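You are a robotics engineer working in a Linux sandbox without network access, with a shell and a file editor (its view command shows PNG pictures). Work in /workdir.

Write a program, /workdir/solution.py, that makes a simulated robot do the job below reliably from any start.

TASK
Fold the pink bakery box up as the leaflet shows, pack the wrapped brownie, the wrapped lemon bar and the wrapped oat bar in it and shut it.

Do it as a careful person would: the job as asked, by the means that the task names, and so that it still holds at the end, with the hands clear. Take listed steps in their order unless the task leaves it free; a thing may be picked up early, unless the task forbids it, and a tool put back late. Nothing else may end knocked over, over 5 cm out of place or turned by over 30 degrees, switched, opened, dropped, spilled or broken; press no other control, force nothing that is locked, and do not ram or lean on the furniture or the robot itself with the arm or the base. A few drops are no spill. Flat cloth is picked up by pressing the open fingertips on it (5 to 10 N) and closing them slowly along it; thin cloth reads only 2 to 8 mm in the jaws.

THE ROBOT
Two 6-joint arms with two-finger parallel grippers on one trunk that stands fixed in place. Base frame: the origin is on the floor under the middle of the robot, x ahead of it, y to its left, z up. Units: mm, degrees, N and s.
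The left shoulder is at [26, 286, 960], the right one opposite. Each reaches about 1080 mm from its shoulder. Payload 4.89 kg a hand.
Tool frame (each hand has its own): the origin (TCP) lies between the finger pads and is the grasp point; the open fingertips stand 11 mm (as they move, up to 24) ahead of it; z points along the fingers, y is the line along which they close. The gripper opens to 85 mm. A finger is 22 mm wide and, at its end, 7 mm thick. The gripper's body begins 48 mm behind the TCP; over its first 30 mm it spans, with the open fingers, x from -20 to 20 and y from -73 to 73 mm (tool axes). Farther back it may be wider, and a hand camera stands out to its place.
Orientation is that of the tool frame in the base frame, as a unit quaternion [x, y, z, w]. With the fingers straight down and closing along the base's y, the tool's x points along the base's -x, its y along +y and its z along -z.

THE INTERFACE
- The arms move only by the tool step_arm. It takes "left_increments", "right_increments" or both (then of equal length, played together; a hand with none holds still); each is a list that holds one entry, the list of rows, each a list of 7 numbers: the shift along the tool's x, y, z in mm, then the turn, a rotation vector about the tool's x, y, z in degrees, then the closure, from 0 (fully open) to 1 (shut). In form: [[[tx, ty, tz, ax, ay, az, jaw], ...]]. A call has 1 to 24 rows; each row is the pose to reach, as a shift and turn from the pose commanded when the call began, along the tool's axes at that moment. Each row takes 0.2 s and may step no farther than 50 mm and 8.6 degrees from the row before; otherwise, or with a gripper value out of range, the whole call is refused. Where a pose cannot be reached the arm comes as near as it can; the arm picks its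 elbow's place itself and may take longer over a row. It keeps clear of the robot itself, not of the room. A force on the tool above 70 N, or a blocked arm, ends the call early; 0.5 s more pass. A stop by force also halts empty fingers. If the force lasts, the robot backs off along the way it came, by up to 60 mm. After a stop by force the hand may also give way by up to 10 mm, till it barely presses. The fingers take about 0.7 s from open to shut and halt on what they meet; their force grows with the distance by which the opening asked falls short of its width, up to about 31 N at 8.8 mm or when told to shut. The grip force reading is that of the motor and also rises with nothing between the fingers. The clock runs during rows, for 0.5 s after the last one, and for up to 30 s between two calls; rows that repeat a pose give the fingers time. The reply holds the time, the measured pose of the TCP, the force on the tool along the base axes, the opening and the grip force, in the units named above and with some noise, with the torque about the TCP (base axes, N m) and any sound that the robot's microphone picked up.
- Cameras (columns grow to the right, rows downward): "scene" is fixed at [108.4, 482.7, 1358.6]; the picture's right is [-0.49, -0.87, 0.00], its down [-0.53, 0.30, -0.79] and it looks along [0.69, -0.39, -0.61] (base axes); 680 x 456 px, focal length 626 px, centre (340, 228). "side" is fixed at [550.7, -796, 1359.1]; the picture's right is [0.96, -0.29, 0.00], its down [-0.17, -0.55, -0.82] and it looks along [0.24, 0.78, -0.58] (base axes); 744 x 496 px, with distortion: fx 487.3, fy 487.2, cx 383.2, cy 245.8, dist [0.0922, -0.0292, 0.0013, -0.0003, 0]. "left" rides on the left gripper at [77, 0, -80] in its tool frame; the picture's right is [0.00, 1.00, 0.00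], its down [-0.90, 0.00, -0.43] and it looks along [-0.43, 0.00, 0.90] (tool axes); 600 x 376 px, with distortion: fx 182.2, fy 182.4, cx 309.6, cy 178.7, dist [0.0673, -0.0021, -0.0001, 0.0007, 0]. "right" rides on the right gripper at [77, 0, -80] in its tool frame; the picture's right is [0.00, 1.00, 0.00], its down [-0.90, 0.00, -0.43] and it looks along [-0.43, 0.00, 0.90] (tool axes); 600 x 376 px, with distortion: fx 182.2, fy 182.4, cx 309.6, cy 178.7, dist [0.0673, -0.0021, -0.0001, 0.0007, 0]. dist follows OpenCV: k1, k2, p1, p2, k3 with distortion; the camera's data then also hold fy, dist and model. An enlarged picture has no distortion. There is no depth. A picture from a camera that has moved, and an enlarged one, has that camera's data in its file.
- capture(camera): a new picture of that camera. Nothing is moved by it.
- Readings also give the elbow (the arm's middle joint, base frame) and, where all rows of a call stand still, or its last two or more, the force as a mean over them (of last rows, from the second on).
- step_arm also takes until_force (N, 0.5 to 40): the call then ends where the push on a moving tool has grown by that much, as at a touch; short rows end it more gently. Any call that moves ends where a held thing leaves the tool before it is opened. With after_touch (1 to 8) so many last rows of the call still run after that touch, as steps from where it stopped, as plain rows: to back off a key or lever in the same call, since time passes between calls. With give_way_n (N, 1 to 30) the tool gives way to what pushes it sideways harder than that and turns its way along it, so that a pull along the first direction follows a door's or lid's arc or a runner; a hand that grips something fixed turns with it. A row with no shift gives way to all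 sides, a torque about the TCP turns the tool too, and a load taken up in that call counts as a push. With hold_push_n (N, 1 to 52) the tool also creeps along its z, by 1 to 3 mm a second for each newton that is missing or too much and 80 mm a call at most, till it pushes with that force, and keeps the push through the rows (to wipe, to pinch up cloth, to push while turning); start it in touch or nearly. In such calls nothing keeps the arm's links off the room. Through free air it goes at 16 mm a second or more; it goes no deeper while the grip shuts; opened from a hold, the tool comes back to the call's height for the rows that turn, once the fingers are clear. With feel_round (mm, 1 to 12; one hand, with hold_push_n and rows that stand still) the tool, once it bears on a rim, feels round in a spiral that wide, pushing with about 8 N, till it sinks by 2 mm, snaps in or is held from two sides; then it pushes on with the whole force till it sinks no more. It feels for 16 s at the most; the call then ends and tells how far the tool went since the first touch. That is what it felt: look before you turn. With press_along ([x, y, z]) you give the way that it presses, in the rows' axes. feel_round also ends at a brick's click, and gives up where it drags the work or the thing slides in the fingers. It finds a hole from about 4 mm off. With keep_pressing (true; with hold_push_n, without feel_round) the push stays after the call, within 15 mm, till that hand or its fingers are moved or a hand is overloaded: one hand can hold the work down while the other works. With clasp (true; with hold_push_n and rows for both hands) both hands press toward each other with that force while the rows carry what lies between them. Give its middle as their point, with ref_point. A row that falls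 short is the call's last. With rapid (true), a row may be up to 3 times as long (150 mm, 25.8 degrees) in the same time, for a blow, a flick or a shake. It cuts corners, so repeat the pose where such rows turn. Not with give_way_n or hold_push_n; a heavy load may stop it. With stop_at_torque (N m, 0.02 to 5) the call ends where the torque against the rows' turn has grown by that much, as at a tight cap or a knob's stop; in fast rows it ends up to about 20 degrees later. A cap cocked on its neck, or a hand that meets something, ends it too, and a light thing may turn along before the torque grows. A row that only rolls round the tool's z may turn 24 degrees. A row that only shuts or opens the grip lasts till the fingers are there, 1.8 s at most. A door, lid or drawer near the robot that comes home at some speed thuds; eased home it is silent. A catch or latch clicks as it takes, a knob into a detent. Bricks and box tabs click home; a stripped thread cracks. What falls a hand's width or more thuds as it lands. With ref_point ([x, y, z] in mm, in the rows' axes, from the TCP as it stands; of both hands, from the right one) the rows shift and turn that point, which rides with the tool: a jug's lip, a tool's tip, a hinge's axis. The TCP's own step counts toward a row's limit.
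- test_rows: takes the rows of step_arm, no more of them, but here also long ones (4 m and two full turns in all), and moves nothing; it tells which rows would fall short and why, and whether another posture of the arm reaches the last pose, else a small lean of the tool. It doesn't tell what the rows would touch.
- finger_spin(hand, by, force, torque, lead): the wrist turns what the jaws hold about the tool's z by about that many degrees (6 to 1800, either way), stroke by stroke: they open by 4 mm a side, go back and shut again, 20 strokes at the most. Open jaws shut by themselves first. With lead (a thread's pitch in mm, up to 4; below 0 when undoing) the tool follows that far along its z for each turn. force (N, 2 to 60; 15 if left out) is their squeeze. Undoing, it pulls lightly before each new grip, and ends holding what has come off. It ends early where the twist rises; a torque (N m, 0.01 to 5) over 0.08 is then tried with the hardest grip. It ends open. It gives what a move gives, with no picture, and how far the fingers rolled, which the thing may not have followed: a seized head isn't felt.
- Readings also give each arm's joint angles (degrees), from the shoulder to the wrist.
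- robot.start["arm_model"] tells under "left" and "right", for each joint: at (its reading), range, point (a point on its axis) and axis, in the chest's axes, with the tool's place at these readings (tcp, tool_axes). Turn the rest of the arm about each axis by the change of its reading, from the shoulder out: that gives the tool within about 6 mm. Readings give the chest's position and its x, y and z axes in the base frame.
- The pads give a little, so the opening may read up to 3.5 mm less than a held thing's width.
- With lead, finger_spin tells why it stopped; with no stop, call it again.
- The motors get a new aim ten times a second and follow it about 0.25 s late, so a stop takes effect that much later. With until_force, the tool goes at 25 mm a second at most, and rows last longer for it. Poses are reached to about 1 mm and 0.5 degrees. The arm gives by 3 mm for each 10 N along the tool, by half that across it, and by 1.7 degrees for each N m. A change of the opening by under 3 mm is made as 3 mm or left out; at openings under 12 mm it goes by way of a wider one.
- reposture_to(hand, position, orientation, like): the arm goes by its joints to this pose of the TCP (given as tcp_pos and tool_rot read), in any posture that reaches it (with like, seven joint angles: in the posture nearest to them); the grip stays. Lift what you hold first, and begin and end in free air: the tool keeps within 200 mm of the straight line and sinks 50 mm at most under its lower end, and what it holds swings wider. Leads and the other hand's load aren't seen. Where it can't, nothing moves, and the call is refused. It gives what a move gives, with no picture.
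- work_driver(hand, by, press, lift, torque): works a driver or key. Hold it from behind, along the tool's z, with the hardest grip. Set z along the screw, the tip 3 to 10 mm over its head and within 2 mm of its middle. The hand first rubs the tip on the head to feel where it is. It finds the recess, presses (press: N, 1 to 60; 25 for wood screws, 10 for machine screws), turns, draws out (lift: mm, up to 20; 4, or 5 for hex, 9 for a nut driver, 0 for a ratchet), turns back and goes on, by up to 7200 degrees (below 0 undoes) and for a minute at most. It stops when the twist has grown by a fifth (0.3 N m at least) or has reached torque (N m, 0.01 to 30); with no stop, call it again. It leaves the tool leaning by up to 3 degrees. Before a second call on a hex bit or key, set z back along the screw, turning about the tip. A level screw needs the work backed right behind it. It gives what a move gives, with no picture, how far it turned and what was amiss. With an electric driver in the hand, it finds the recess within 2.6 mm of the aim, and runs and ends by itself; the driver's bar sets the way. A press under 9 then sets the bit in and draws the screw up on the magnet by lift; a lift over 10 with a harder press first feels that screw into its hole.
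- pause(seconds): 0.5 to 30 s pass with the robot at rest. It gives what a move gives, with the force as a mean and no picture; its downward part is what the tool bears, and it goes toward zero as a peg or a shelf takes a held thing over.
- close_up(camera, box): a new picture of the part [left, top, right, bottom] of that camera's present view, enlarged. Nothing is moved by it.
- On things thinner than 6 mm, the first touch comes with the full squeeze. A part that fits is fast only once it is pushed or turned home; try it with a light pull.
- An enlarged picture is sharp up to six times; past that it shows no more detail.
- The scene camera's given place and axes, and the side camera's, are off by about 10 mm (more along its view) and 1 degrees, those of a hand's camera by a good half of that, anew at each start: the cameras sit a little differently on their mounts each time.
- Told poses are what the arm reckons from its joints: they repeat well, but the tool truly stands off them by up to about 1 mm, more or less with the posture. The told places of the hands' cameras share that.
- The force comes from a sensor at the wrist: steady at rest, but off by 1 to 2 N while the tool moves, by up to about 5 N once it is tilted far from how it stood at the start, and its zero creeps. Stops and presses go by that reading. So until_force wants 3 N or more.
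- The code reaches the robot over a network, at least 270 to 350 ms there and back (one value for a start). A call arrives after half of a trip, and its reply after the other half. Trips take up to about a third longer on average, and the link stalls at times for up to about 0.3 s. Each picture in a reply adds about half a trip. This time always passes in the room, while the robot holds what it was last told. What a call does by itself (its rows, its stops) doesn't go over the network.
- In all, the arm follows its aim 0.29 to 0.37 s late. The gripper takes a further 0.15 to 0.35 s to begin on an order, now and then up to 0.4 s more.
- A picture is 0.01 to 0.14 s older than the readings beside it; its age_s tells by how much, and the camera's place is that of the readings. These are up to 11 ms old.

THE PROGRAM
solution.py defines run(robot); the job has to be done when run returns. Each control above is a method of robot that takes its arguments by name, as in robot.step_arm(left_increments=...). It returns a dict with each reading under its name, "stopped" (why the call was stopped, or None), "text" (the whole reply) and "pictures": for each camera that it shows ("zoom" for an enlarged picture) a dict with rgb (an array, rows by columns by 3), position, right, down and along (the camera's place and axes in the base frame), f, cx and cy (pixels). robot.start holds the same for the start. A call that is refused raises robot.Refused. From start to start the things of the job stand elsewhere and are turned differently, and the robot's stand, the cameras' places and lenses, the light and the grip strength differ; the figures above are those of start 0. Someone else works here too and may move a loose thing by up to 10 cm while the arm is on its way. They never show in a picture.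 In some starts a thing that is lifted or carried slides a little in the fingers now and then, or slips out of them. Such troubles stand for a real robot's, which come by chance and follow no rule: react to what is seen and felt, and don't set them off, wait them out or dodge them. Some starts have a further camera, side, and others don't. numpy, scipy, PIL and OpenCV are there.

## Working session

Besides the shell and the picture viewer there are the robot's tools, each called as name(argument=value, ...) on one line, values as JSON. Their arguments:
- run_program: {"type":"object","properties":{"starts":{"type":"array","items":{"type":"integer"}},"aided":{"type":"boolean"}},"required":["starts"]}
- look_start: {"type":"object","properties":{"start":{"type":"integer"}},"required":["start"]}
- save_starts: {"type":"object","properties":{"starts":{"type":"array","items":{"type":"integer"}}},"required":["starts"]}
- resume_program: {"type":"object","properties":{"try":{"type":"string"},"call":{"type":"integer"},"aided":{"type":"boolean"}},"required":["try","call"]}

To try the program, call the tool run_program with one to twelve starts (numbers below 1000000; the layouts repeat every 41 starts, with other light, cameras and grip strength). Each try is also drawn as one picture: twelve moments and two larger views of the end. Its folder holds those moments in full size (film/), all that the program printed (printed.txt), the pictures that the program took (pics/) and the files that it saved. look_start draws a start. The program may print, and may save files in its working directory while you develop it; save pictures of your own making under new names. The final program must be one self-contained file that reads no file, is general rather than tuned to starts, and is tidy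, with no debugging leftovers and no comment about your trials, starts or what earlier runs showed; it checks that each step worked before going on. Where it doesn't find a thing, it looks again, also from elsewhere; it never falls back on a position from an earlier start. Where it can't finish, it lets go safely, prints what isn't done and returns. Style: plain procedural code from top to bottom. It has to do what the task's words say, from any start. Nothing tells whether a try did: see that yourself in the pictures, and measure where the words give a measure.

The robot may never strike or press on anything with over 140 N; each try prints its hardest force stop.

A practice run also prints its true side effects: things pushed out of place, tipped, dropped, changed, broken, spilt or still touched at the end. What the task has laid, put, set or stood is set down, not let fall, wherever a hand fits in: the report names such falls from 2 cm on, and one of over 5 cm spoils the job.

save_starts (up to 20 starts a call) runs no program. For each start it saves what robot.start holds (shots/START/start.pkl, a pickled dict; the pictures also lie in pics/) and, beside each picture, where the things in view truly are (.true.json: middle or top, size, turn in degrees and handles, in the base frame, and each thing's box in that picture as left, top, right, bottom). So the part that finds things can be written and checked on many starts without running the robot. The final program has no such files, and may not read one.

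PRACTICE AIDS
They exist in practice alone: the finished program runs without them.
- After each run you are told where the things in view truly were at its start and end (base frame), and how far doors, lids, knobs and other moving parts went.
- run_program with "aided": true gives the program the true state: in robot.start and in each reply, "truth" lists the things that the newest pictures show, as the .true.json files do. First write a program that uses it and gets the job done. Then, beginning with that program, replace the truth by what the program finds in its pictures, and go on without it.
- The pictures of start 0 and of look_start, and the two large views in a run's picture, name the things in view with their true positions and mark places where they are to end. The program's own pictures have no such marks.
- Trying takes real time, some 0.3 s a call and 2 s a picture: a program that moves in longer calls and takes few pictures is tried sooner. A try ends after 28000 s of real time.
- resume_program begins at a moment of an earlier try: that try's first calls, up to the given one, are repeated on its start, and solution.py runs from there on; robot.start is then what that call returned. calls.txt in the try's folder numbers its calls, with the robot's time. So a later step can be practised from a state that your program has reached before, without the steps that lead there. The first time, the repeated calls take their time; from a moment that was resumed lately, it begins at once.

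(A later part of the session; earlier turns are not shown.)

run_program(starts=[6], aided=true)

```text
start 6: the program ran to its end; ended at 6 s after 10 calls; force stops 0; side effects: none; picture: runs/003_start6/film.png
truly, at the start (base frame, mm): pink bakery box middle [693.0, -51.0, 741.0], turned 17.0 degrees; wrapped brownie middle [650.0, -351.0, 749.0], turned 96.0 degrees; pink bakery box inside top [693.0, -49.0, 743.0], turned 17.0 degrees; wrapped lemon bar middle [859.0, -368.0, 749.0], turned -178.0 degrees; wrapped oat bar middle [823.0, 374.0, 749.0], turned 159.0 degrees; pink bakery box left front ear middle [613.0, -193.0, 741.0], turned to -0.0 degrees (shut 90.0, open 0.0); pink bakery box left lid wing middle [525.0, 133.0, 741.0], turned to 0.0 degrees (shut 90.0, open 0.0); pink bakery box left back ear middle [548.0, 23.0, 741.0], turned to 0.0 degrees (shut 90.0, open 0.0); pink bakery box lid middle [629.0, 161.0, 741.0], turned to -0.0 degrees (shut 90.0, open 0.0); pink bakery box back wall middle [660.0, 58.0, 741.0], turned to -0.0 degrees (shut 90.0, open 0.0); pink bakery box lid flap middle [600.0, 260.0, 741.0], turned to 0.0 degrees (shut 90.0, open 0.0); pink bakery box left side middle [580.0, -85.0, 741.0], turned to 0.0 degrees (shut 90.0, open 0.0); pink bakery box inner wall middle [743.0, -216.0, 741.0], turned to -0.0 degrees (shut 90.0, open 0.0); pink bakery box wall top middle [734.0, -188.0, 741.0], turned to -0.0 degrees (shut 90.0, open 0.0); pink bakery box right lid wing middle [731.0, 195.0, 741.0], turned to 0.0 degrees (shut 90.0, open 0.0); pink bakery box front wall middle [726.0, -159.0, 741.0], turned to -0.0 degrees (shut 90.0, open 0.0)
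truly, at the end (base frame, mm): pink bakery box middle [693.0, -51.0, 741.0], turned 17.0 degrees; wrapped brownie middle [650.0, -351.0, 749.0], turned 96.0 degrees; pink bakery box inside top [693.0, -49.0, 743.0], turned 17.0 degrees; wrapped lemon bar middle [859.0, -368.0, 749.0], turned -178.0 degrees; wrapped oat bar middle [823.0, 374.0, 749.0], turned 159.0 degrees; pink bakery box left front ear middle [613.0, -193.0, 741.0], turned to -0.0 degrees (shut 90.0, open 0.0); pink bakery box left lid wing middle [525.0, 133.0, 741.0], turned to 0.0 degrees (shut 90.0, open 0.0); pink bakery box left back ear middle [548.0, 23.0, 741.0], turned to 0.0 degrees (shut 90.0, open 0.0); pink bakery box lid middle [629.0, 161.0, 741.0], turned to -0.0 degrees (shut 90.0, open 0.0); pink bakery box back wall middle [660.0, 58.0, 741.0], turned to -0.0 degrees (shut 90.0, open 0.0); pink bakery box lid flap middle [600.0, 260.0, 741.0], turned to 0.0 degrees (shut 90.0, open 0.0); pink bakery box left side middle [580.0, -85.0, 741.0], turned to 0.0 degrees (shut 90.0, open 0.0); pink bakery box inner wall middle [743.0, -216.0, 741.0], turned to -0.0 degrees (shut 90.0, open 0.0); pink bakery box wall top middle [734.0, -188.0, 741.0], turned to -0.0 degrees (shut 90.0, open 0.0); pink bakery box right lid wing middle [731.0, 195.0, 741.0], turned to 0.0 degrees (shut 90.0, open 0.0); pink bakery box front wall middle [726.0, -159.0, 741.0], turned to -0.0 degrees (shut 90.0, open 0.0)
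truly, parts that move: pink bakery box left front ear turns from 90 (shut) to 0 (open) degrees: -0 at the start, -0 to -0 on the way, -0 at the end; pink bakery box left lid wing turns from 90 (shut) to 0 (open) degrees: 0 at the start, 0 to 0 on the way, 0 at the end; pink bakery box left back ear turns from 90 (shut) to 0 (open) degrees: 0 at the start, 0 to 0 on the way, 0 at the end; pink bakery box lid turns from 90 (shut) to 0 (open) degrees: -0 at the start, -0 to -0 on the way, -0 at the end; pink bakery box back wall turns from 90 (shut) to 0 (open) degrees: -0 at the start, -0 to -0 on the way, -0 at the end; pink bakery box lid flap turns from 90 (shut) to 0 (open) degrees: 0 at the start, 0 to 0 on the way, 0 at the end; pink bakery box left side turns from 90 (shut) to 0 (open) degrees: 0 at the start, 0 to 0 on the way, 0 at the end; pink bakery box inner wall turns from 90 (shut) to 0 (open) degrees: -0 at the start, -0 to -0 on the way, -0 at the end
t lid wing', 'centre': [525.0, 133.0, 741.0], 'handles': [[506.0, 140.0, 741.0]], 'moves': 'turns', 'axis': [-0.29, 0.96, 0.0], 'pivot': [546.0, 136.0, 741.0], 'now': 0.0, 'shut_open': [90.0, 0.0]}, {'name': 'pink bakery box left back ear', 'centre': [548.0, 23.0, 741.0], 'handles': [[551.0, 48.0, 741.0]], 'moves': 'turns', 'axis': [0.96, 0.29, 0.0], 'pivot': [555.0, -5.0, 741.0], 'now': 0.0, 'shut_open': [90.0, 0.0]}, {'name': 'pink bakery box lid', 'centre': [629.0, 161.0, 741.0], 'moves': 'turns', 'axis': [0.96, 0.29, 0.0], 'pivot': [653.0, 83.0, 741.0], 'now': -0.0, 'shut_open': [90.0, 0.0]}, {'name': 'pink bakery box back wall', 'centre': [660.0, 58.0, 741.0], 'moves': 'turns', 'axis': [0.96, 0.29, 0.0], 'pivot': [668.0, 32.0, 741.0], 'now': -0.0, 'shut_open': [90.0, 0.0]}, {'name': 'pink bakery box lid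 flap', 'centre': [600.0, 260.0, 741.0], 'handles': [[595.0, 274.0, 741.0]], 'moves': 'turns', 'axis': [0.96, 0.29, 0.0], 'pivot': [606.0, 239.0, 741.0], 'now': 0.0, 'shut_open': [90.0, 0.0]}, {'name': 'pink bakery box left side', 'centre': [580.0, -85.0, 741.0], 'moves': 'turns', 'axis': [-0.29, 0.96, 0.0], 'pivot': [605.0, -77.0, 741.0], 'now': 0.0, 'shut_open': [90.0, 0.0]}, {'name': 'pink bakery box inner wall', 'centre': [743.0, -216.0, 741.0], 'handles': [[748.0, -234.0, 741.0]], 'moves': 'turns', 'axis': [-0.96, -0.29, 0.0], 'pivot': [735.0, -191.0, 741.0], 'now': -0.0, 'shut_open': [90.0, 0.0]}, {'name': 'pink bakery box wall top', 'centre': [734.0, -188.0, 741.0], 'moves': 'turns', 'axis': [-0.96, -0.29, 0.0], 'pivot': [733.0, -185.0, 741.0], 'now': -0.0, 'shut_open': [90.0, 0.0]}, {'name': 'pink bakery box right lid wing', 'centre': [731.0, 195.0, 741.0], 'handles': [[744.0, 212.0, 741.0]], 'moves': 'turns', 'axis': [0.29, -0.96, 0.0], 'pivot': [713.0, 186.0, 741.0], 'now': 0.0, 'shut_open': [90.0, 0.0]}, {'name': 'pink bakery box front wall', 'centre': [726.0, -159.0, 741.0], 'moves': 'turns', 'axis': [-0.96, -0.29, 0.0], 'pivot': [718.0, -134.0, 741.0], 'now': -0.0, 'shut_open': [90.0, 0.0]}]
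['Refused', '__class__', '__delattr__', '__dict__', '__dir__', '__doc__', '__eq__', '__firstlineno__', '__format__', '__ge__', '__getattr__', '__getattribute__', '__getstate__', '__gt__', '__hash__', '__init__', '__init_subclass__', '__le__', '__lt__', '__module__', '__ne__', '__new__', '__reduce__', '__reduce_ex__', '__repr__', '__setattr__', '__sizeof__', '__static_attributes__', '__str__', '__subclasshook__', '__weakref__', '_answer', '_n', 'start']
```

```bash
cd /workdir/runs/003_start6; ls -R . ; head -c 3000 printed.txt; cat calls.txt
```

```text
.:
calls.txt
film
film.png
pics
printed.txt
solution.py
z_a.png
z_b.png
z_c.png
z_d.png
z_e.png
z_f.png
z_g.png
z_h.png
z_i.png
z_j.png

./film:
00_0s.png
01_0s.png
02_0s.png
03_5s.png
04_5s.png
05_5s.png
06_5s.png
07_5s.png
08_5s.png
09_6s.png
10_6s.png
11_6s.png

./pics:
000_left.json
000_left.png
000_right.json
000_right.png
000_scene.json
000_scene.png
000_side.json
000_side.png
001_zoom.json
001_zoom.png
002_zoom.json
002_zoom.png
003_zoom.json
003_zoom.png
004_zoom.json
004_zoom.png
005_zoom.json
005_zoom.png
006_zoom.json
006_zoom.png
007_zoom.json
007_zoom.png
008_zoom.json
008_zoom.png
009_zoom.json
009_zoom.png
011_zoom.json
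011_zoom.png
a (456, 680, 3) {'position': array([ 365.9,  691.9, 1415.1]), 'right': array([-0.8934, -0.4493,  0.    ]), 'down': array([-0.2894,  0.5754, -0.7649]), 'along': array([ 0.3437, -0.6834, -0.6441]), 'f': 1019.4, 'cx': 620.2, 'cy': 379.4, 'age_s': 0.053}
b (456, 680, 3) {'position': array([ 365.9,  691.9, 1415.1]), 'right': array([-0.8934, -0.4493,  0.    ]), 'down': array([-0.2894,  0.5754, -0.7649]), 'along': array([ 0.3437, -0.6834, -0.6441]), 'f': 2548.6, 'cx': 1480.0, 'cy': 720.5, 'age_s': 0.028}
c (456, 680, 3) {'position': array([ 365.9,  691.9, 1415.1]), 'right': array([-0.8934, -0.4493,  0.    ]), 'down': array([-0.2894,  0.5754, -0.7649]), 'along': array([ 0.3437, -0.6834, -0.6441]), 'f': 2548.6, 'cx': 1024.0, 'cy': 902.9, 'age_s': 0.023}
d (456, 680, 3) {'position': array([ 365.9,  691.9, 1415.1]), 'right': array([-0.8934, -0.4493,  0.    ]), 'down': array([-0.2894,  0.5754, -0.7649]), 'along': array([ 0.3437, -0.6834, -0.6441]), 'f': 2548.6, 'cx': 1366.0, 'cy': 469.7, 'age_s': 0.042}
e (456, 680, 3) {'position': array([ 365.9,  691.9, 1415.1]), 'right': array([-0.8934, -0.4493,  0.    ]), 'down': array([-0.2894,  0.5754, -0.7649]), 'along': array([ 0.3437, -0.6834, -0.6441]), 'f': 2548.6, 'cx': 932.8, 'cy': 720.5, 'age_s': 0.024}
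f (456, 680, 3) {'position': array([ 365.9,  691.9, 1415.1]), 'right': array([-0.8934, -0.4493,  0.    ]), 'down': array([-0.2894,  0.5754, -0.7649]), 'along': array([ 0.3437, -0.6834, -0.6441]), 'f': 2548.6, 'cx': 1183.6, 'cy': 264.5, 'age_s': 0.032}
g (456, 680, 3) {'position': array([ 365.9,  691.9, 1415.1]), 'right': array([-0.8934, -0.4493,  0.    ]), 'down': array([-0.2894,  0.5754, -0.7649]), 'along': array([ 0.3437, -0.6834, -0.6441]), 'f': 2548.6, 'cx': 796.0, 'cy': 538.1, 'age_s': 0.05}
h (456, 680, 3) {'position': array([ 365.9,  691.9, 1415.1]), 'right': array([-0.8934, -0.4493,  0.    ]), 'down': array([-0.2894,  0.5754, -0.7649]), 'along': array([ 0.3437, -0.6834, -0.6441]), 'f': 1809.8, 'cx': 291.4, 'cy': 253.9, 'age_s': 0.029}
i (456, 680, 3) {'position': array([ 365.9,  691.9, 1415.1]), 'right': array([-0.8934, -0.4493,  0.    ]), 'down': array([-0.2894,  0.5754, -0.7649]), 'along': array([ 0.3437, -0.6834, -0.6441]), 'f': 1809.8, 'cx': 291.4, 'cy': -69.9, 'age_s': 0.024}
j (456, 680, 3) {'position': array([ 365.9,  691.9, 1415.1]), 'right': array([-0.8934, -0.4493,  0.    ]), 'down': array([-0.2894,  0.5754, -0.7649]), 'along': array([ 0.3437, -0.6834, -0.6441]), 'f': 3167.1, 'cx': 170.0, 'cy': 443.3, 'age_s': 0.052}
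5.67 times; it has an f, cx and cy of its own
[{'name': 'pink bakery box', 'centre': [693.0, -51.0, 741.0], 'size': [183.0, 173.0, 3.0], 'yaw': 17.0, 'tilt': 0, 'foot_top_z': [740.0, 743.0]}, {'name': 'wrapped brownie', 'centre': [650.0, -351.0, 749.0], 'size': [100.0, 40.0, 18.0], 'yaw': 96.0, 'tilt': 0, 'foot_top_z': [740.0, 758.0]}, {'name': 'pink bakery box inside', 'top': [693.0, -49.0, 743.0], 'size': [156.0, 136.0], 'yaw': 17.0}, {'name': 'wrapped lemon bar', 'centre': [859.01 0.2 s close_up
2 0.8 s close_up
3 1.4 s close_up
4 2.1 s close_up
5 2.7 s close_up
6 3.4 s close_up
7 4.0 s close_up
8 4.7 s close_up
9 5.3 s close_up
10 6.0 s close_up
```

```bash
cd /workdir; cat > mont.py <<'EOF'
import sys
from PIL import Image, ImageDraw
def mont(files,out,cols=2,scale=1.0):
    ims=[Image.open(f).convert('RGB') for f in files]
    if scale!=1: ims=[m.resize((int(m.width*scale),int(m.height*scale)),Image.LANCZOS) for m in ims]
    W=max(m.width for m in ims);H=max(m.height for m in ims)
    rows=(len(ims)+cols-1)//cols
    o=Image.new('RGB',(W*cols,H*rows))
    for i,m in enumerate(ims):
        d=ImageDraw.Draw(m); t=files[i].split('/')[-1]; d.rectangle([0,0,7*len(t),12],fill=(0,0,0)); d.text((2,0),t,fill=(255,255,0))
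        o.paste(m,((i%cols)*W,(i//cols)*H))
    o.save(out)
if __name__=='__main__':
    mont(sys.argv[4:],sys.argv[1],int(sys.argv[2]),float(sys.argv[3]))
EOF
python3 mont.py pics/m.png 2 1.4 runs/003_start6/z_{b,c,d,e,f,g}.png; python3 mont.py pics/m2.png 2 1.3 runs/003_start6/z_{a,h,i,j}.png
```

```text
(no output)
```

View /workdir/pics/m.png

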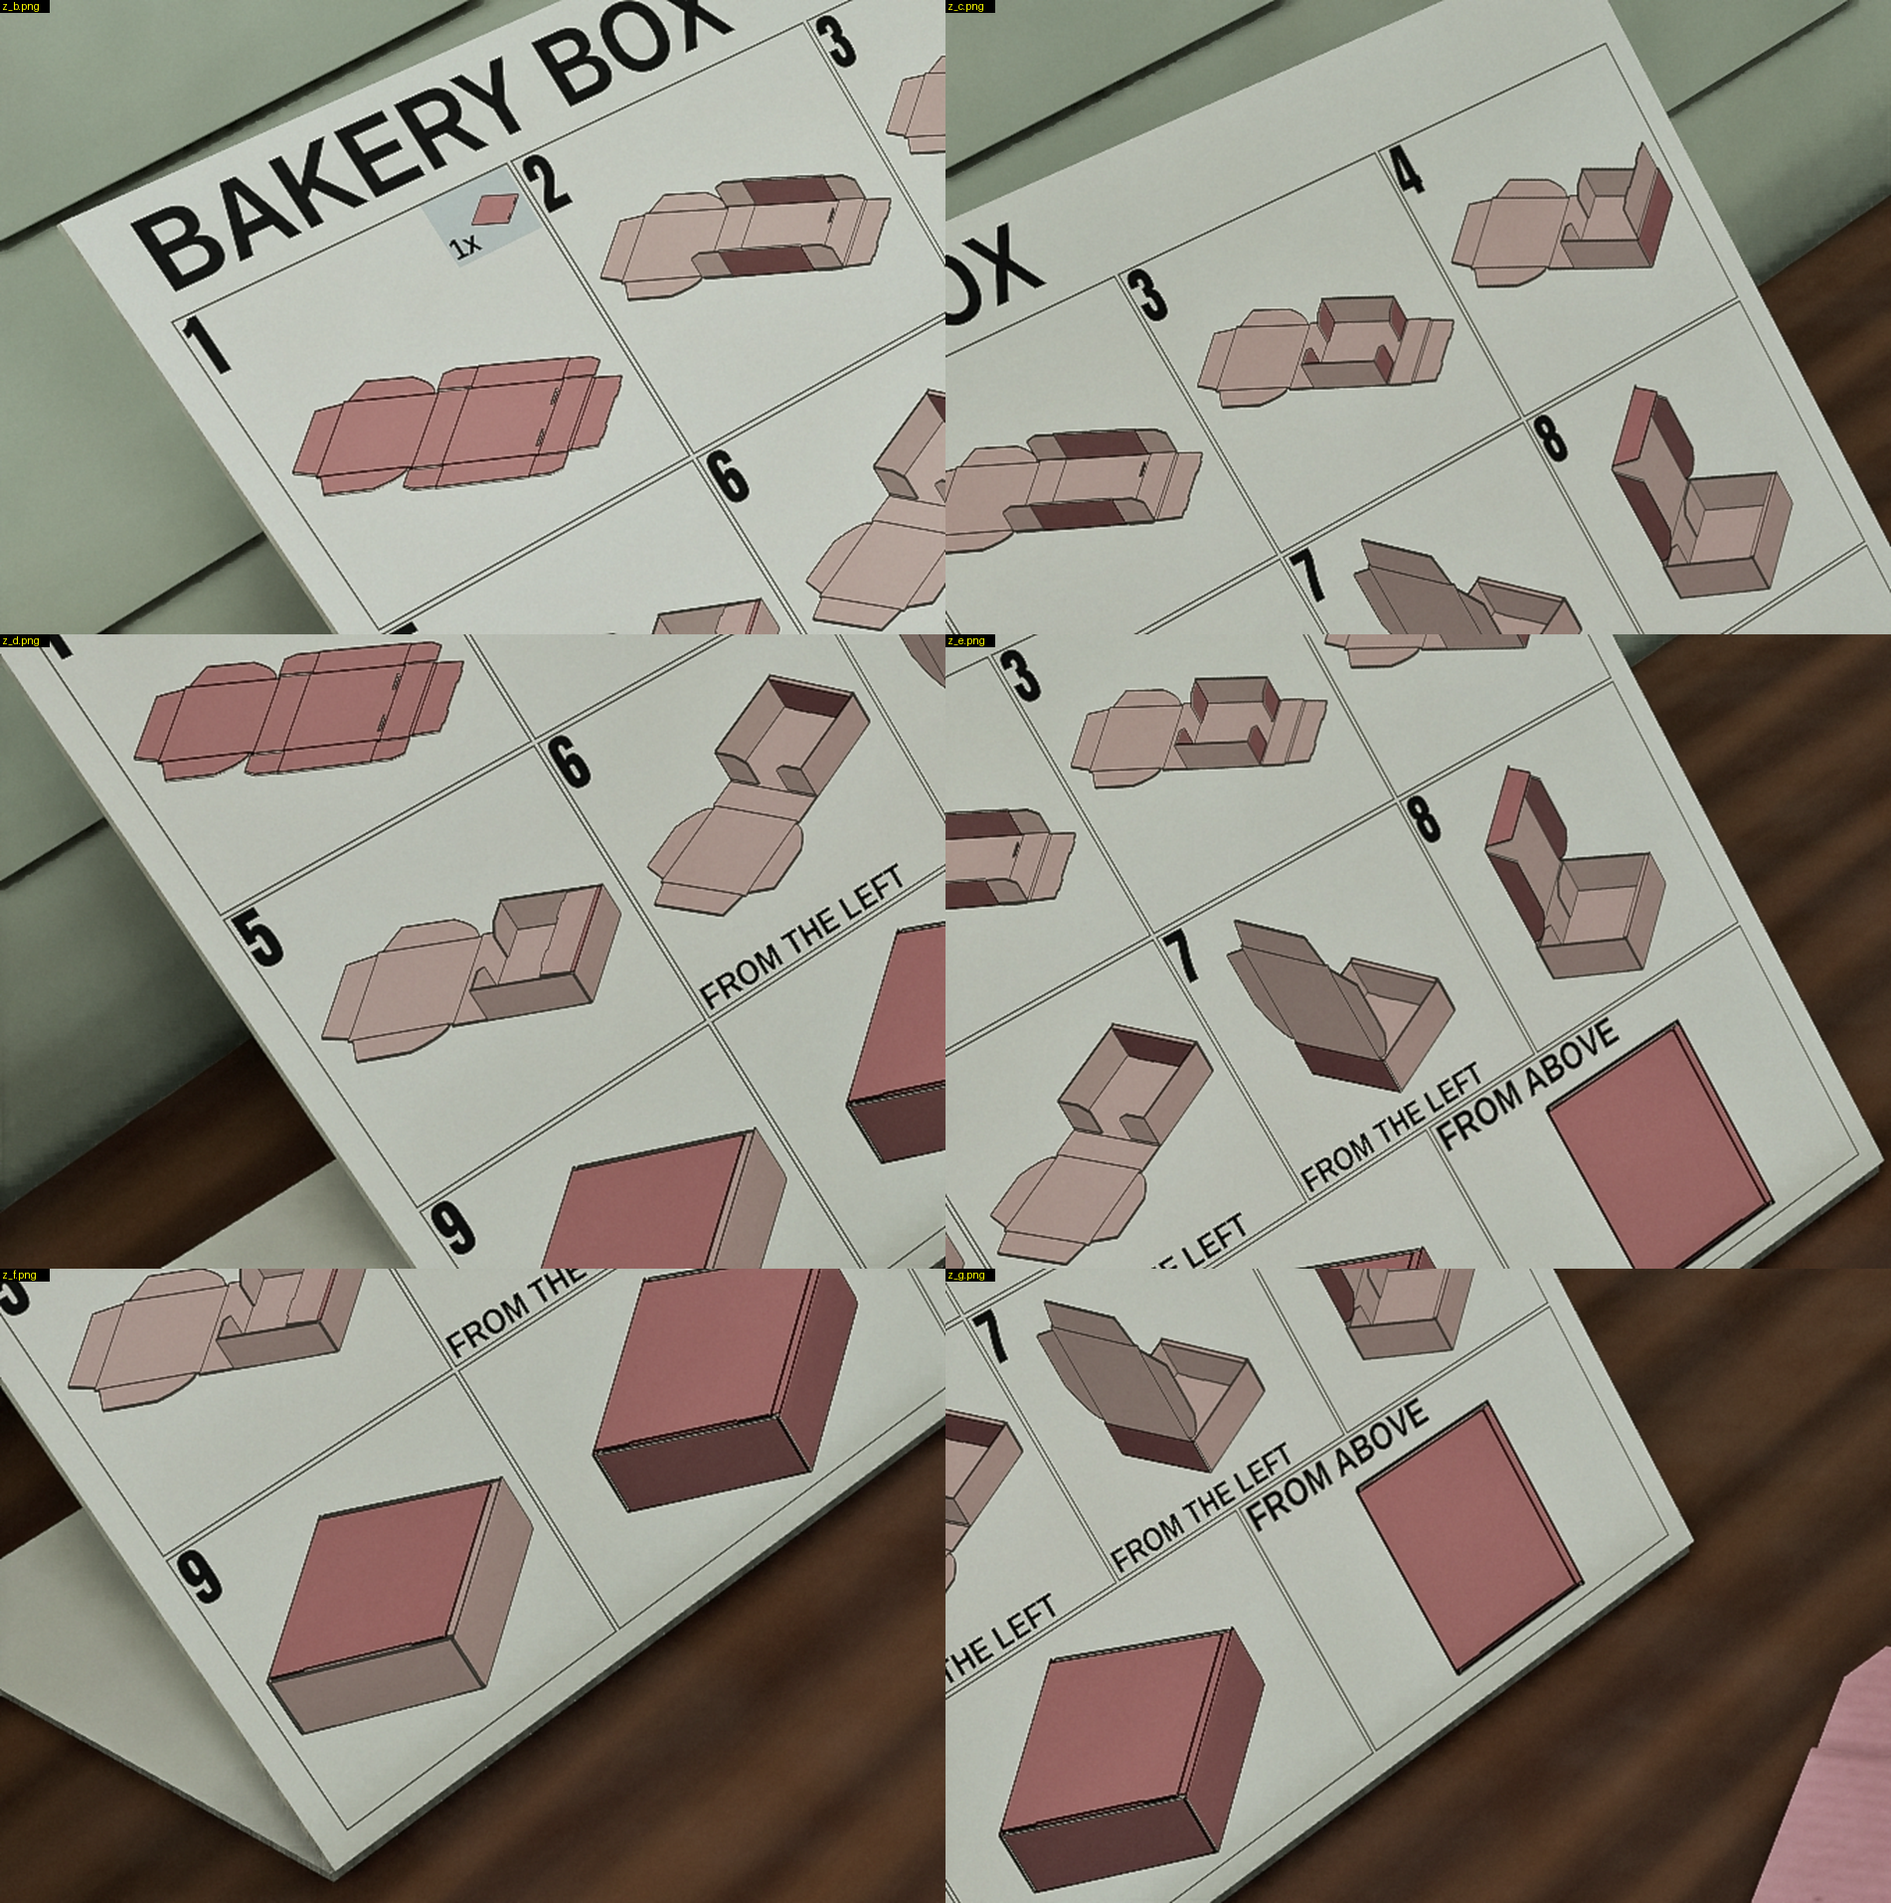

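View /workdir/pics/m2.png

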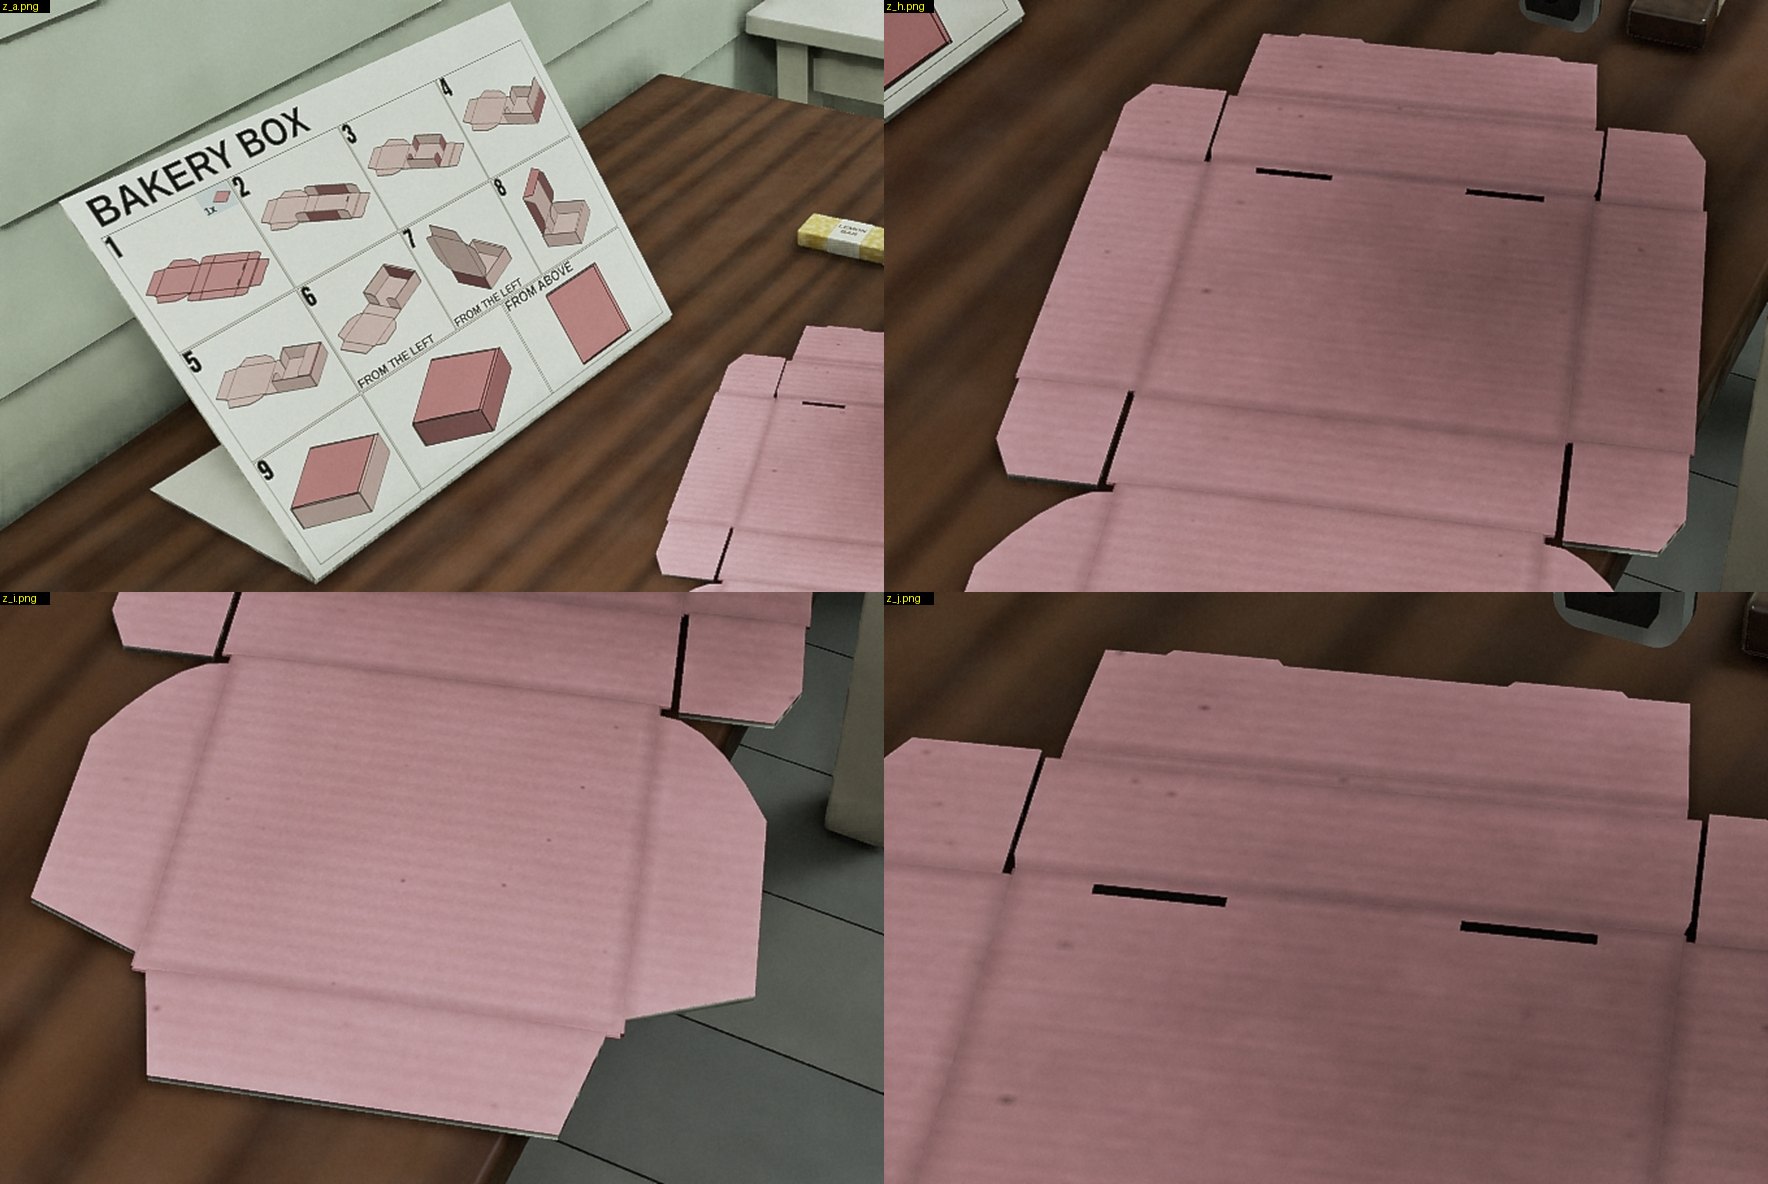

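```bash
cd /workdir; cat > geo.py <<'EOF'
import json,pickle,glob
import numpy as np
from collections import defaultdict
acc=defaultdict(lambda: defaultdict(list))
for s in range(40):
    th={}
    for f in glob.glob(f'shots/{s}/pics/*.true.json'):
        for t in json.load(open(f))['things']: th[t['name']]=t
    b=th['pink bakery box']; l=th['pink bakery box lid']
    c=np.array(b['centre']); d=np.array(l['centre'])-c
    a=np.arctan2(d[1],d[0])-np.pi/2
    R=np.array([[np.cos(a),-np.sin(a),0],[np.sin(a),np.cos(a),0],[0,0,1]])
    for n,t in th.items():
        if not n.startswith('pink'): continue
        for k in ['centre','pivot','top']:
            if k in t: acc[n][k].append(R.T@(np.array(t[k])-c))
        if 'handles' in t: acc[n]['handle'].append(R.T@(np.array(t['handles'][0])-c))
        if 'axis' in t: acc[n]['axis'].append(R.T@np.array(t['axis']))
        if 'shut_open' in t: acc[n]['so'].append(t['shut_open'])
for n,d in acc.items():
    print(n,{k:(np.round(np.mean(v,0),1).tolist()) for k,v in d.items()},len(list(d.values())[0]))
EOF
python3 geo.py; python3 - <<'EOF'
import pickle,numpy as np
for s in range(0,40):
    st=pickle.load(open(f'/workdir/shots/{s}/start.pkl','rb'))
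    p=st['pictures']
    print(s,st['left_tcp_pos'],st['right_tcp_pos'],st['left_tool_rot'],st['chest position'],p['scene']['position'],round(p['scene']['f']),p['side']['position'],p['left']['f'],p['left']['rgb'].shape, p['scene']['rgb'].shape, 'dist' in p['scene'])
EOF
```

```text
pink bakery box {'centre': [0.0, 0.0, 0.0]} 40
pink bakery box inside {'top': [-0.0, 1.7, 2.0]} 40
pink bakery box lid {'centre': [0.0, 221.3, 0.0], 'pivot': [-0.0, 139.6, 0.0], 'axis': [1.0, 0.0, 0.0], 'so': [90.0, 0.0]} 40
pink bakery box lid flap {'centre': [0.1, 324.7, 0.0], 'pivot': [0.1, 302.7, 0.0], 'handle': [0.0, 339.5, 0.0], 'axis': [1.0, 0.0, 0.0], 'so': [90.0, 0.0]} 37
pink bakery box right lid wing {'centre': [107.6, 224.6, 0.0], 'pivot': [87.1, 221.3, 0.0], 'handle': [124.1, 237.1, 0.0], 'axis': [0.0, -1.0, 0.0], 'so': [90.0, 0.0]} 34
pink bakery box left lid wing {'centre': [-107.6, 224.7, 0.0], 'pivot': [-87.0, 221.4, 0.0], 'handle': [-124.0, 237.2, 0.0], 'axis': [-0.0, 1.0, 0.0], 'so': [90.0, 0.0]} 36
pink bakery box back wall {'centre': [-0.0, 113.3, 0.0], 'pivot': [0.0, 86.6, 0.0], 'axis': [1.0, 0.0, 0.0], 'so': [90.0, 0.0]} 36
pink bakery box right back ear {'centre': [117.9, 112.4, 0.0], 'pivot': [118.8, 83.2, 0.0], 'handle': [113.8, 135.3, 0.0], 'axis': [1.0, -0.0, 0.0], 'so': [90.0, 0.0]} 19
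pink bakery box left back ear {'centre': [-117.9, 112.6, 0.0], 'pivot': [-118.8, 83.3, 0.0], 'handle': [-107.5, 135.2, 0.0], 'axis': [1.0, 0.0, 0.0], 'so': [90.0, 0.0]} 32
pink bakery box right side {'centre': [118.0, -0.1, 0.0], 'pivot': [91.3, -0.1, 0.0], 'axis': [-0.0, -1.0, 0.0], 'so': [90.0, 0.0]} 15
pink bakery box left side {'centre': [-118.2, 0.0, 0.0], 'pivot': [-91.5, 0.1, 0.0], 'axis': [-0.0, 1.0, 0.0], 'so': [90.0, 0.0]} 31
pink bakery box left front ear {'centre': [-118.0, -112.6, 0.0], 'pivot': [-118.8, -83.1, 0.0], 'handle': [-107.4, -135.1, 0.0], 'axis': [-1.0, -0.0, 0.0], 'so': [90.0, 0.0]} 34
pink bakery box front wall {'centre': [-0.0, -113.2, 0.0], 'pivot': [-0.1, -86.6, 0.0], 'axis': [-1.0, -0.0, 0.0], 'so': [90.0, 0.0]} 34
pink bakery box inner wall {'centre': [0.1, -172.5, 0.0], 'pivot': [0.0, -146.3, 0.0], 'handle': [-0.0, -190.7, 0.0], 'axis': [-1.0, -0.0, 0.0], 'so': [90.0, 0.0]} 30
pink bakery box wall top {'centre': [-0.1, -143.1, 0.0], 'pivot': [-0.1, -139.6, 0.0], 'axis': [-1.0, -0.0, 0.0], 'so': [90.0, 0.0]} 32
pink bakery box right front ear {'centre': [118.0, -112.6, 0.0], 'pivot': [118.9, -83.2, 0.0], 'handle': [113.6, -135.2, 0.0], 'axis': [-1.0, -0.0, 0.0], 'so': [90.0, 0.0]} 12
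0 [673.0, 125.8, 985.8] [483.3, -347.2, 1042.7] [0.0, 1.0, 0.0, 0.0] [-0.2, -0.2, 960.2] [ 108.4  482.7 1358.6] 626 [ 550.7 -796.  1359.1] 182.2 (376, 600, 3) (456, 680, 3) False
1 [684.5, 199.1, 1013.7] [584.8, -466.9, 991.2] [0.0, 1.0, -0.001, 0.0] [-0.1, -0.0, 960.0] [ 432.6  679.5 1393.9] 588 [1057.2  687.2 1394.9] 182.2 (376, 600, 3) (456, 680, 3) False
2 [545.4, 130.0, 1081.6] [570.6, -358.6, 1008.8] [0.0, 1.0, 0.0, 0.001] [0.0, 0.1, 960.0] [1014.   580.4 1612.5] 469 [ 208.6  561.7 1487.5] 182.2 (376, 600, 3) (456, 680, 3) False
3 [540.7, 145.5, 984.7] [681.4, -419.5, 1005.2] [-0.003, 1.0, -0.001, -0.002] [-0.1, 0.1, 959.9] [ 679.8  732.4 1498. ] 425 [ 469.1 -420.6 1669.2] 182.2 (376, 600, 3) (456, 680, 3) False
4 [528.6, 185.9, 1061.5] [522.2, -303.1, 1007.2] [0.0, 1.0, 0.0, -0.001] [0.1, -0.1, 960.0] [ 705.3 -662.3 1570.8] 399 [  666.9 -1421.8  1818.8] 182.2 (376, 600, 3) (456, 680, 3) False
5 [703.9, 237.1, 984.7] [502.6, -328.2, 1037.3] [0.0, 1.0, 0.0, 0.0] [-0.1, -0.1, 960.0] [1007.3 -734.  1619.1] 389 [ 476.3 -317.  1858.8] 182.2 (376, 600, 3) (456, 680, 3) False
6 [549.4, 112.7, 1058.3] [504.2, -336.5, 996.2] [-0.001, 1.0, 0.0, 0.0] [-0.1, -0.0, 959.9] [ 365.9  691.9 1415.1] 559 [  96.1 1257.4 1827.2] 182.2 (376, 600, 3) (456, 680, 3) False
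7 [551.3, 98.6, 974.5] [605.0, -371.5, 1060.1] [0.0, 1.0, 0.0, -0.001] [-0.0, -0.0, 960.0] [ 685.2 -768.2 1540.7] 456 [ 151.9  804.1 2141.2] 182.2 (376, 600, 3) (456, 680, 3) False
8 [559.7, 23.5, 1027.8] [488.2, -381.8, 1027.7] [0.0, 1.0, 0.0, -0.001] [0.2, -0.1, 960.1] [ 465.4 -539.  1666.8] 431 [1013.1  362.3 1667.1] 182.2 (376, 600, 3) (456, 680, 3) False
9 [557.0, 57.0, 1059.6] [514.0, -402.5, 1074.3] [0.0, 1.0, 0.0, -0.001] [0.1, 0.1, 960.2] [ 511.3  967.3 1636.1] 614 [ 283.  -821.2 1375.1] 182.2 (376, 600, 3) (456, 680, 3) False
10 [539.8, 151.4, 986.1] [681.9, -326.3, 1001.9] [0.0, 1.0, 0.0, 0.0] [0.0, -0.1, 960.0] [1084.1  606.1 1561.2] 485 [ 757.  -724.8 1560.8] 182.2 (376, 600, 3) (456, 680, 3) False
11 [540.8, 146.5, 1075.8] [515.4, -376.9, 1019.2] [0.0, 1.0, 0.0, 0.0] [0.2, -0.0, 960.0] [ 228.1  878.7 1545.8] 626 [ 432.  -877.1 1372.8] 182.2 (376, 600, 3) (456, 680, 3) False
12 [534.9, 168.4, 1039.0] [651.3, -470.3, 1081.8] [0.002, 1.0, 0.0, 0.002] [0.1, 0.1, 959.9] [ 513.5  441.1 1674.5] 394 [ 775.4 -658.  1674.6] 182.2 (376, 600, 3) (456, 680, 3) False
13 [525.6, 311.7, 1025.1] [670.6, -205.8, 1015.7] [0.0, 1.0, 0.001, -0.001] [-0.1, -0.1, 959.9] [ 975.9 -519.6 1659.9] 377 [  98.6  967.1 2235.9] 182.2 (376, 600, 3) (456, 680, 3) False
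14 [642.4, 105.6, 1011.0] [589.0, -373.2, 1038.7] [0.0, 1.0, 0.0, 0.0] [0.1, -0.1, 960.1] [  389.4 -1418.5  1864.9] 626 [1137.4 -765.3 1442.3] 182.2 (376, 600, 3) (456, 680, 3) False
15 [527.6, 190.8, 1036.1] [547.0, -294.0, 1039.3] [-0.001, 1.0, 0.0, 0.0] [-0.0, 0.1, 959.9] [ 922.4  643.9 1652. ] 467 [-252.3  974.2 2049.8] 182.2 (376, 600, 3) (456, 680, 3) False
16 [674.7, 253.9, 1005.6] [576.4, -277.5, 1072.5] [0.001, 1.0, -0.001, 0.0] [0.0, 0.1, 960.0] [ 419.3 -818.1 1365.1] 548 [  156.5 -1423.9  1720.6] 182.2 (376, 600, 3) (456, 680, 3) False
17 [551.6, 102.1, 1050.7] [629.6, -436.6, 976.1] [0.0, 1.0, 0.0, 0.0] [0.2, -0.1, 960.0] [ 631.7  595.8 1531.7] 424 [ 499.5 1193.9 1967.6] 182.2 (376, 600, 3) (456, 680, 3) False
18 [585.8, 194.7, 998.3] [564.0, -306.2, 1044.4] [0.001, 1.0, 0.001, 0.0] [-0.0, -0.1, 959.8] [ 625.8  632.1 1545. ] 417 [1065.3 -597.3 1545. ] 182.2 (376, 600, 3) (456, 680, 3) False
19 [592.2, 154.1, 1033.1] [589.0, -483.7, 1068.7] [0.0, 1.0, 0.0, 0.0] [-0.1, 0.1, 960.0] [ 475.7  676.8 1456.7] 435 [  957.3 -1065.8  1690.2] 182.2 (376, 600, 3) (456, 680, 3) False
20 [609.2, 124.4, 1074.2] [570.4, -305.7, 998.7] [0.001, 1.0, 0.0, 0.0] [-0.1, -0.1, 959.9] [ 778.2  841.9 1462.6] 474 [ 255.9 1409.8 1864.8] 182.2 (376, 600, 3) (456, 680, 3) False
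21 [550.5, 105.7, 998.4] [607.2, -365.5, 1033.6] [0.0, 1.0, 0.0, 0.0] [0.3, -0.1, 960.1] [  -33.8 -1156.2  1940.2] 626 [ 852.7  733.7 1506.5] 182.2 (376, 600, 3) (456, 680, 3) False
22 [557.2, 62.5, 1055.2] [565.0, -569.4, 1060.9] [0.0, 1.0, 0.0, 0.0] [0.0, -0.0, 959.9] [   83.4 -1479.5  1830.1] 626 [ 342.9  602.3 1427.7] 182.2 (376, 600, 3) (456, 680, 3) False
23 [643.5, 288.5, 1025.2] [542.1, -277.3, 1032.6] [0.0, 1.0, 0.0, 0.0] [0.1, -0.2, 959.9] [ 597.9 -790.7 1353.4] 513 [ 179.7  663.6 1353.7] 182.2 (376, 600, 3) (456, 680, 3) False
24 [552.4, 95.9, 991.7] [511.7, -333.2, 1000.5] [0.0, 1.0, 0.0, 0.0] [0.0, -0.0, 960.0] [ 537.2 -663.4 1577.1] 424 [ 505.2  624.2 1577.5] 182.2 (376, 600, 3) (456, 680, 3) False
25 [676.6, 270.2, 1019.4] [621.6, -334.5, 1010.3] [0.0, 1.0, 0.0, 0.0] [-0.1, 0.0, 960.0] [ 844.8 -621.5 1585.1] 417 [ 141.4 -906.  2171.2] 182.2 (376, 600, 3) (456, 680, 3) False
26 [622.4, 157.1, 1002.4] [523.3, -348.4, 1029.3] [0.0, 1.0, 0.0, 0.0] [0.1, -0.1, 960.0] [ 738.5 -772.5 1562.9] 417 [ 574.1  575.3 1563. ] 182.2 (376, 600, 3) (456, 680, 3) False
27 [532.6, 174.8, 1046.2] [617.2, -310.6, 993.6] [0.0, 1.0, 0.0, 0.0] [-0.0, -0.0, 960.2] [ 430.2 1102.5 1565.6] 626 [ 245.1 1865.2 2005.9] 182.2 (376, 600, 3) (456, 680, 3) False
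28 [553.7, 89.0, 1044.6] [600.6, -338.0, 1061.1] [0.0, 1.0, 0.0, 0.0] [-0.1, 0.1, 959.9] [1050.   438.6 1595.1] 467 [ -42.9 -916.8 2186.1] 182.2 (376, 600, 3) (456, 680, 3) False
29 [559.0, 44.1, 1033.0] [507.9, -423.7, 1067.3] [0.0, 1.0, 0.0, 0.0] [0.1, 0.0, 959.9] [ 598.4  533.6 1598.2] 463 [1088.8 -702.4 1597.5] 182.2 (376, 600, 3) (456, 680, 3) False
30 [638.7, 222.8, 999.5] [572.0, -289.7, 980.6] [0.0, 1.0, 0.0, 0.0] [0.0, -0.2, 959.9] [ 350.3 1000.8 1537.7] 626 [  34.2 1710.8 1991.3] 182.2 (376, 600, 3) (456, 680, 3) False
31 [593.4, 426.4, 1025.8] [551.5, -101.0, 999.7] [0.0, 1.0, 0.0, 0.0] [0.1, 0.1, 960.0] [ 646.  -449.6 1583.1] 453 [1183.4  930.6 1796.7] 182.2 (376, 600, 3) (456, 680, 3) False
32 [547.9, 117.4, 1078.9] [604.4, -435.7, 1075.3] [0.0, 1.0, 0.0, 0.0] [0.1, -0.1, 960.1] [ 679.8 -888.7 1435.3] 472 [ 601.4  594.6 1435.4] 182.2 (376, 600, 3) (456, 680, 3) False
33 [598.2, 84.5, 1061.9] [579.5, -481.4, 982.7] [0.0, 1.0, 0.0, 0.0] [0.2, 0.1, 960.0] [ 991.1 -700.1 1569.5] 414 [ -18.7  628.9 2277.7] 182.2 (376, 600, 3) (456, 680, 3) False
34 [633.6, 251.1, 1052.2] [510.7, -302.8, 977.6] [-0.001, 1.0, 0.0, 0.0] [-0.1, -0.1, 959.9] [ 560.2 -803.7 1402.5] 463 [ 543.2  765.9 1402.3] 182.2 (376, 600, 3) (456, 680, 3) False
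35 [541.5, 146.4, 1033.3] [554.8, -442.8, 1014.4] [0.0, 1.0, 0.0, 0.0] [0.1, 0.1, 959.9] [ 193.8  394.5 1891.6] 626 [ 576.8 -583.8 1612.1] 182.2 (376, 600, 3) (456, 680, 3) False
36 [550.0, 108.6, 1062.3] [594.7, -435.5, 1034.8] [0.0, 1.0, 0.0, 0.0] [0.1, 0.1, 960.0] [ 494.2  689.8 1411.5] 538 [ 254.  1277.4 1810.6] 182.2 (376, 600, 3) (456, 680, 3) False
37 [648.2, 227.2, 1079.2] [563.6, -258.1, 976.0] [0.001, 1.0, -0.001, 0.0] [-0.0, -0.1, 959.9] [ 562.8  742.4 1498.1] 441 [1309.8  876.5 1706.5] 182.2 (376, 600, 3) (456, 680, 3) False
38 [574.8, 157.7, 1052.2] [632.9, -492.1, 1039.8] [0.0, 1.0, 0.0, 0.0] [-0.1, -0.0, 960.1] [ 592.1  544.3 1519.7] 469 [1068.9 -632.6 1609.9] 182.2 (376, 600, 3) (456, 680, 3) False
39 [544.4, 134.4, 1044.2] [669.9, -349.1, 1058.6] [-0.001, 1.0, -0.001, 0.001] [-0.2, 0.1, 959.9] [ 537.8  857.7 1400.2] 538 [ 464.8 1194.4 2159.3] 182.2 (376, 600, 3) (456, 680, 3) False
```

```bash
cd /workdir; cat > rect.py <<'EOF'
import numpy as np, cv2, pickle, json, glob
from PIL import Image, ImageDraw
def project(p,P):
    d=P-np.asarray(p['position'])
    z=d@np.asarray(p['along']); x=d@np.asarray(p['right'])/z; y=d@np.asarray(p['down'])/z
    if p.get('dist') is not None:
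        k1,k2,p1,p2,k3=p['dist']; r2=x*x+y*y
        r2=np.minimum(r2,6)
        g=1+k1*r2+k2*r2*r2+k3*r2**3
        x,y=x*g+2*p1*x*y+p2*(r2+2*x*x),y*g+p1*(r2+2*y*y)+2*p2*x*y
    u=p['f']*x+p['cx']; v=p.get('fy',p['f'])*y+p['cy']
    u=np.where(z>1,u,-1e4)
    return np.stack([u,v],-1)
def top(p,x0=450,x1=1300,y0=-800,y1=800,z=741,res=2.0):
    xs=np.arange(x1,x0,-res); ys=np.arange(y1,y0,-res)
    X,Y=np.meshgrid(xs,ys,indexing='ij')
    uv=project(p,np.stack([X,Y,np.full_like(X,z)],-1)).astype(np.float32)-0.5
    return cv2.remap(p['rgb'],uv[...,0],uv[...,1],cv2.INTER_LINEAR)
def loadpic(f):
    p=json.load(open(f[:-4]+'.json')); p['rgb']=np.array(Image.open(f).convert('RGB'))
    for k in ['position','right','down','along']: p[k]=np.array(p[k],float)
    return p
if __name__=='__main__':
    for part in range(2):
        ims=[]
        for s in range(part*20,part*20+20):
            st=pickle.load(open(f'shots/{s}/start.pkl','rb'))
            m=Image.fromarray(top(st['pictures']['scene'],res=3.2)); d=ImageDraw.Draw(m); d.text((2,2),str(s),fill=(255,255,0))
            for x in range(500,1300,100): d.line([0,(1300-x)/3.2,8,(1300-x)/3.2],fill=(0,255,0))
            d.line([250,0,250,266],fill=(0,255,0))
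            ims.append(np.array(m))
        o=np.vstack([np.hstack(ims[i*4:i*4+4]) for i in range(5)])
        Image.fromarray(o).save(f'pics/tops{part}.png')
EOF
python3 rect.py
```

```text
(no output)
```

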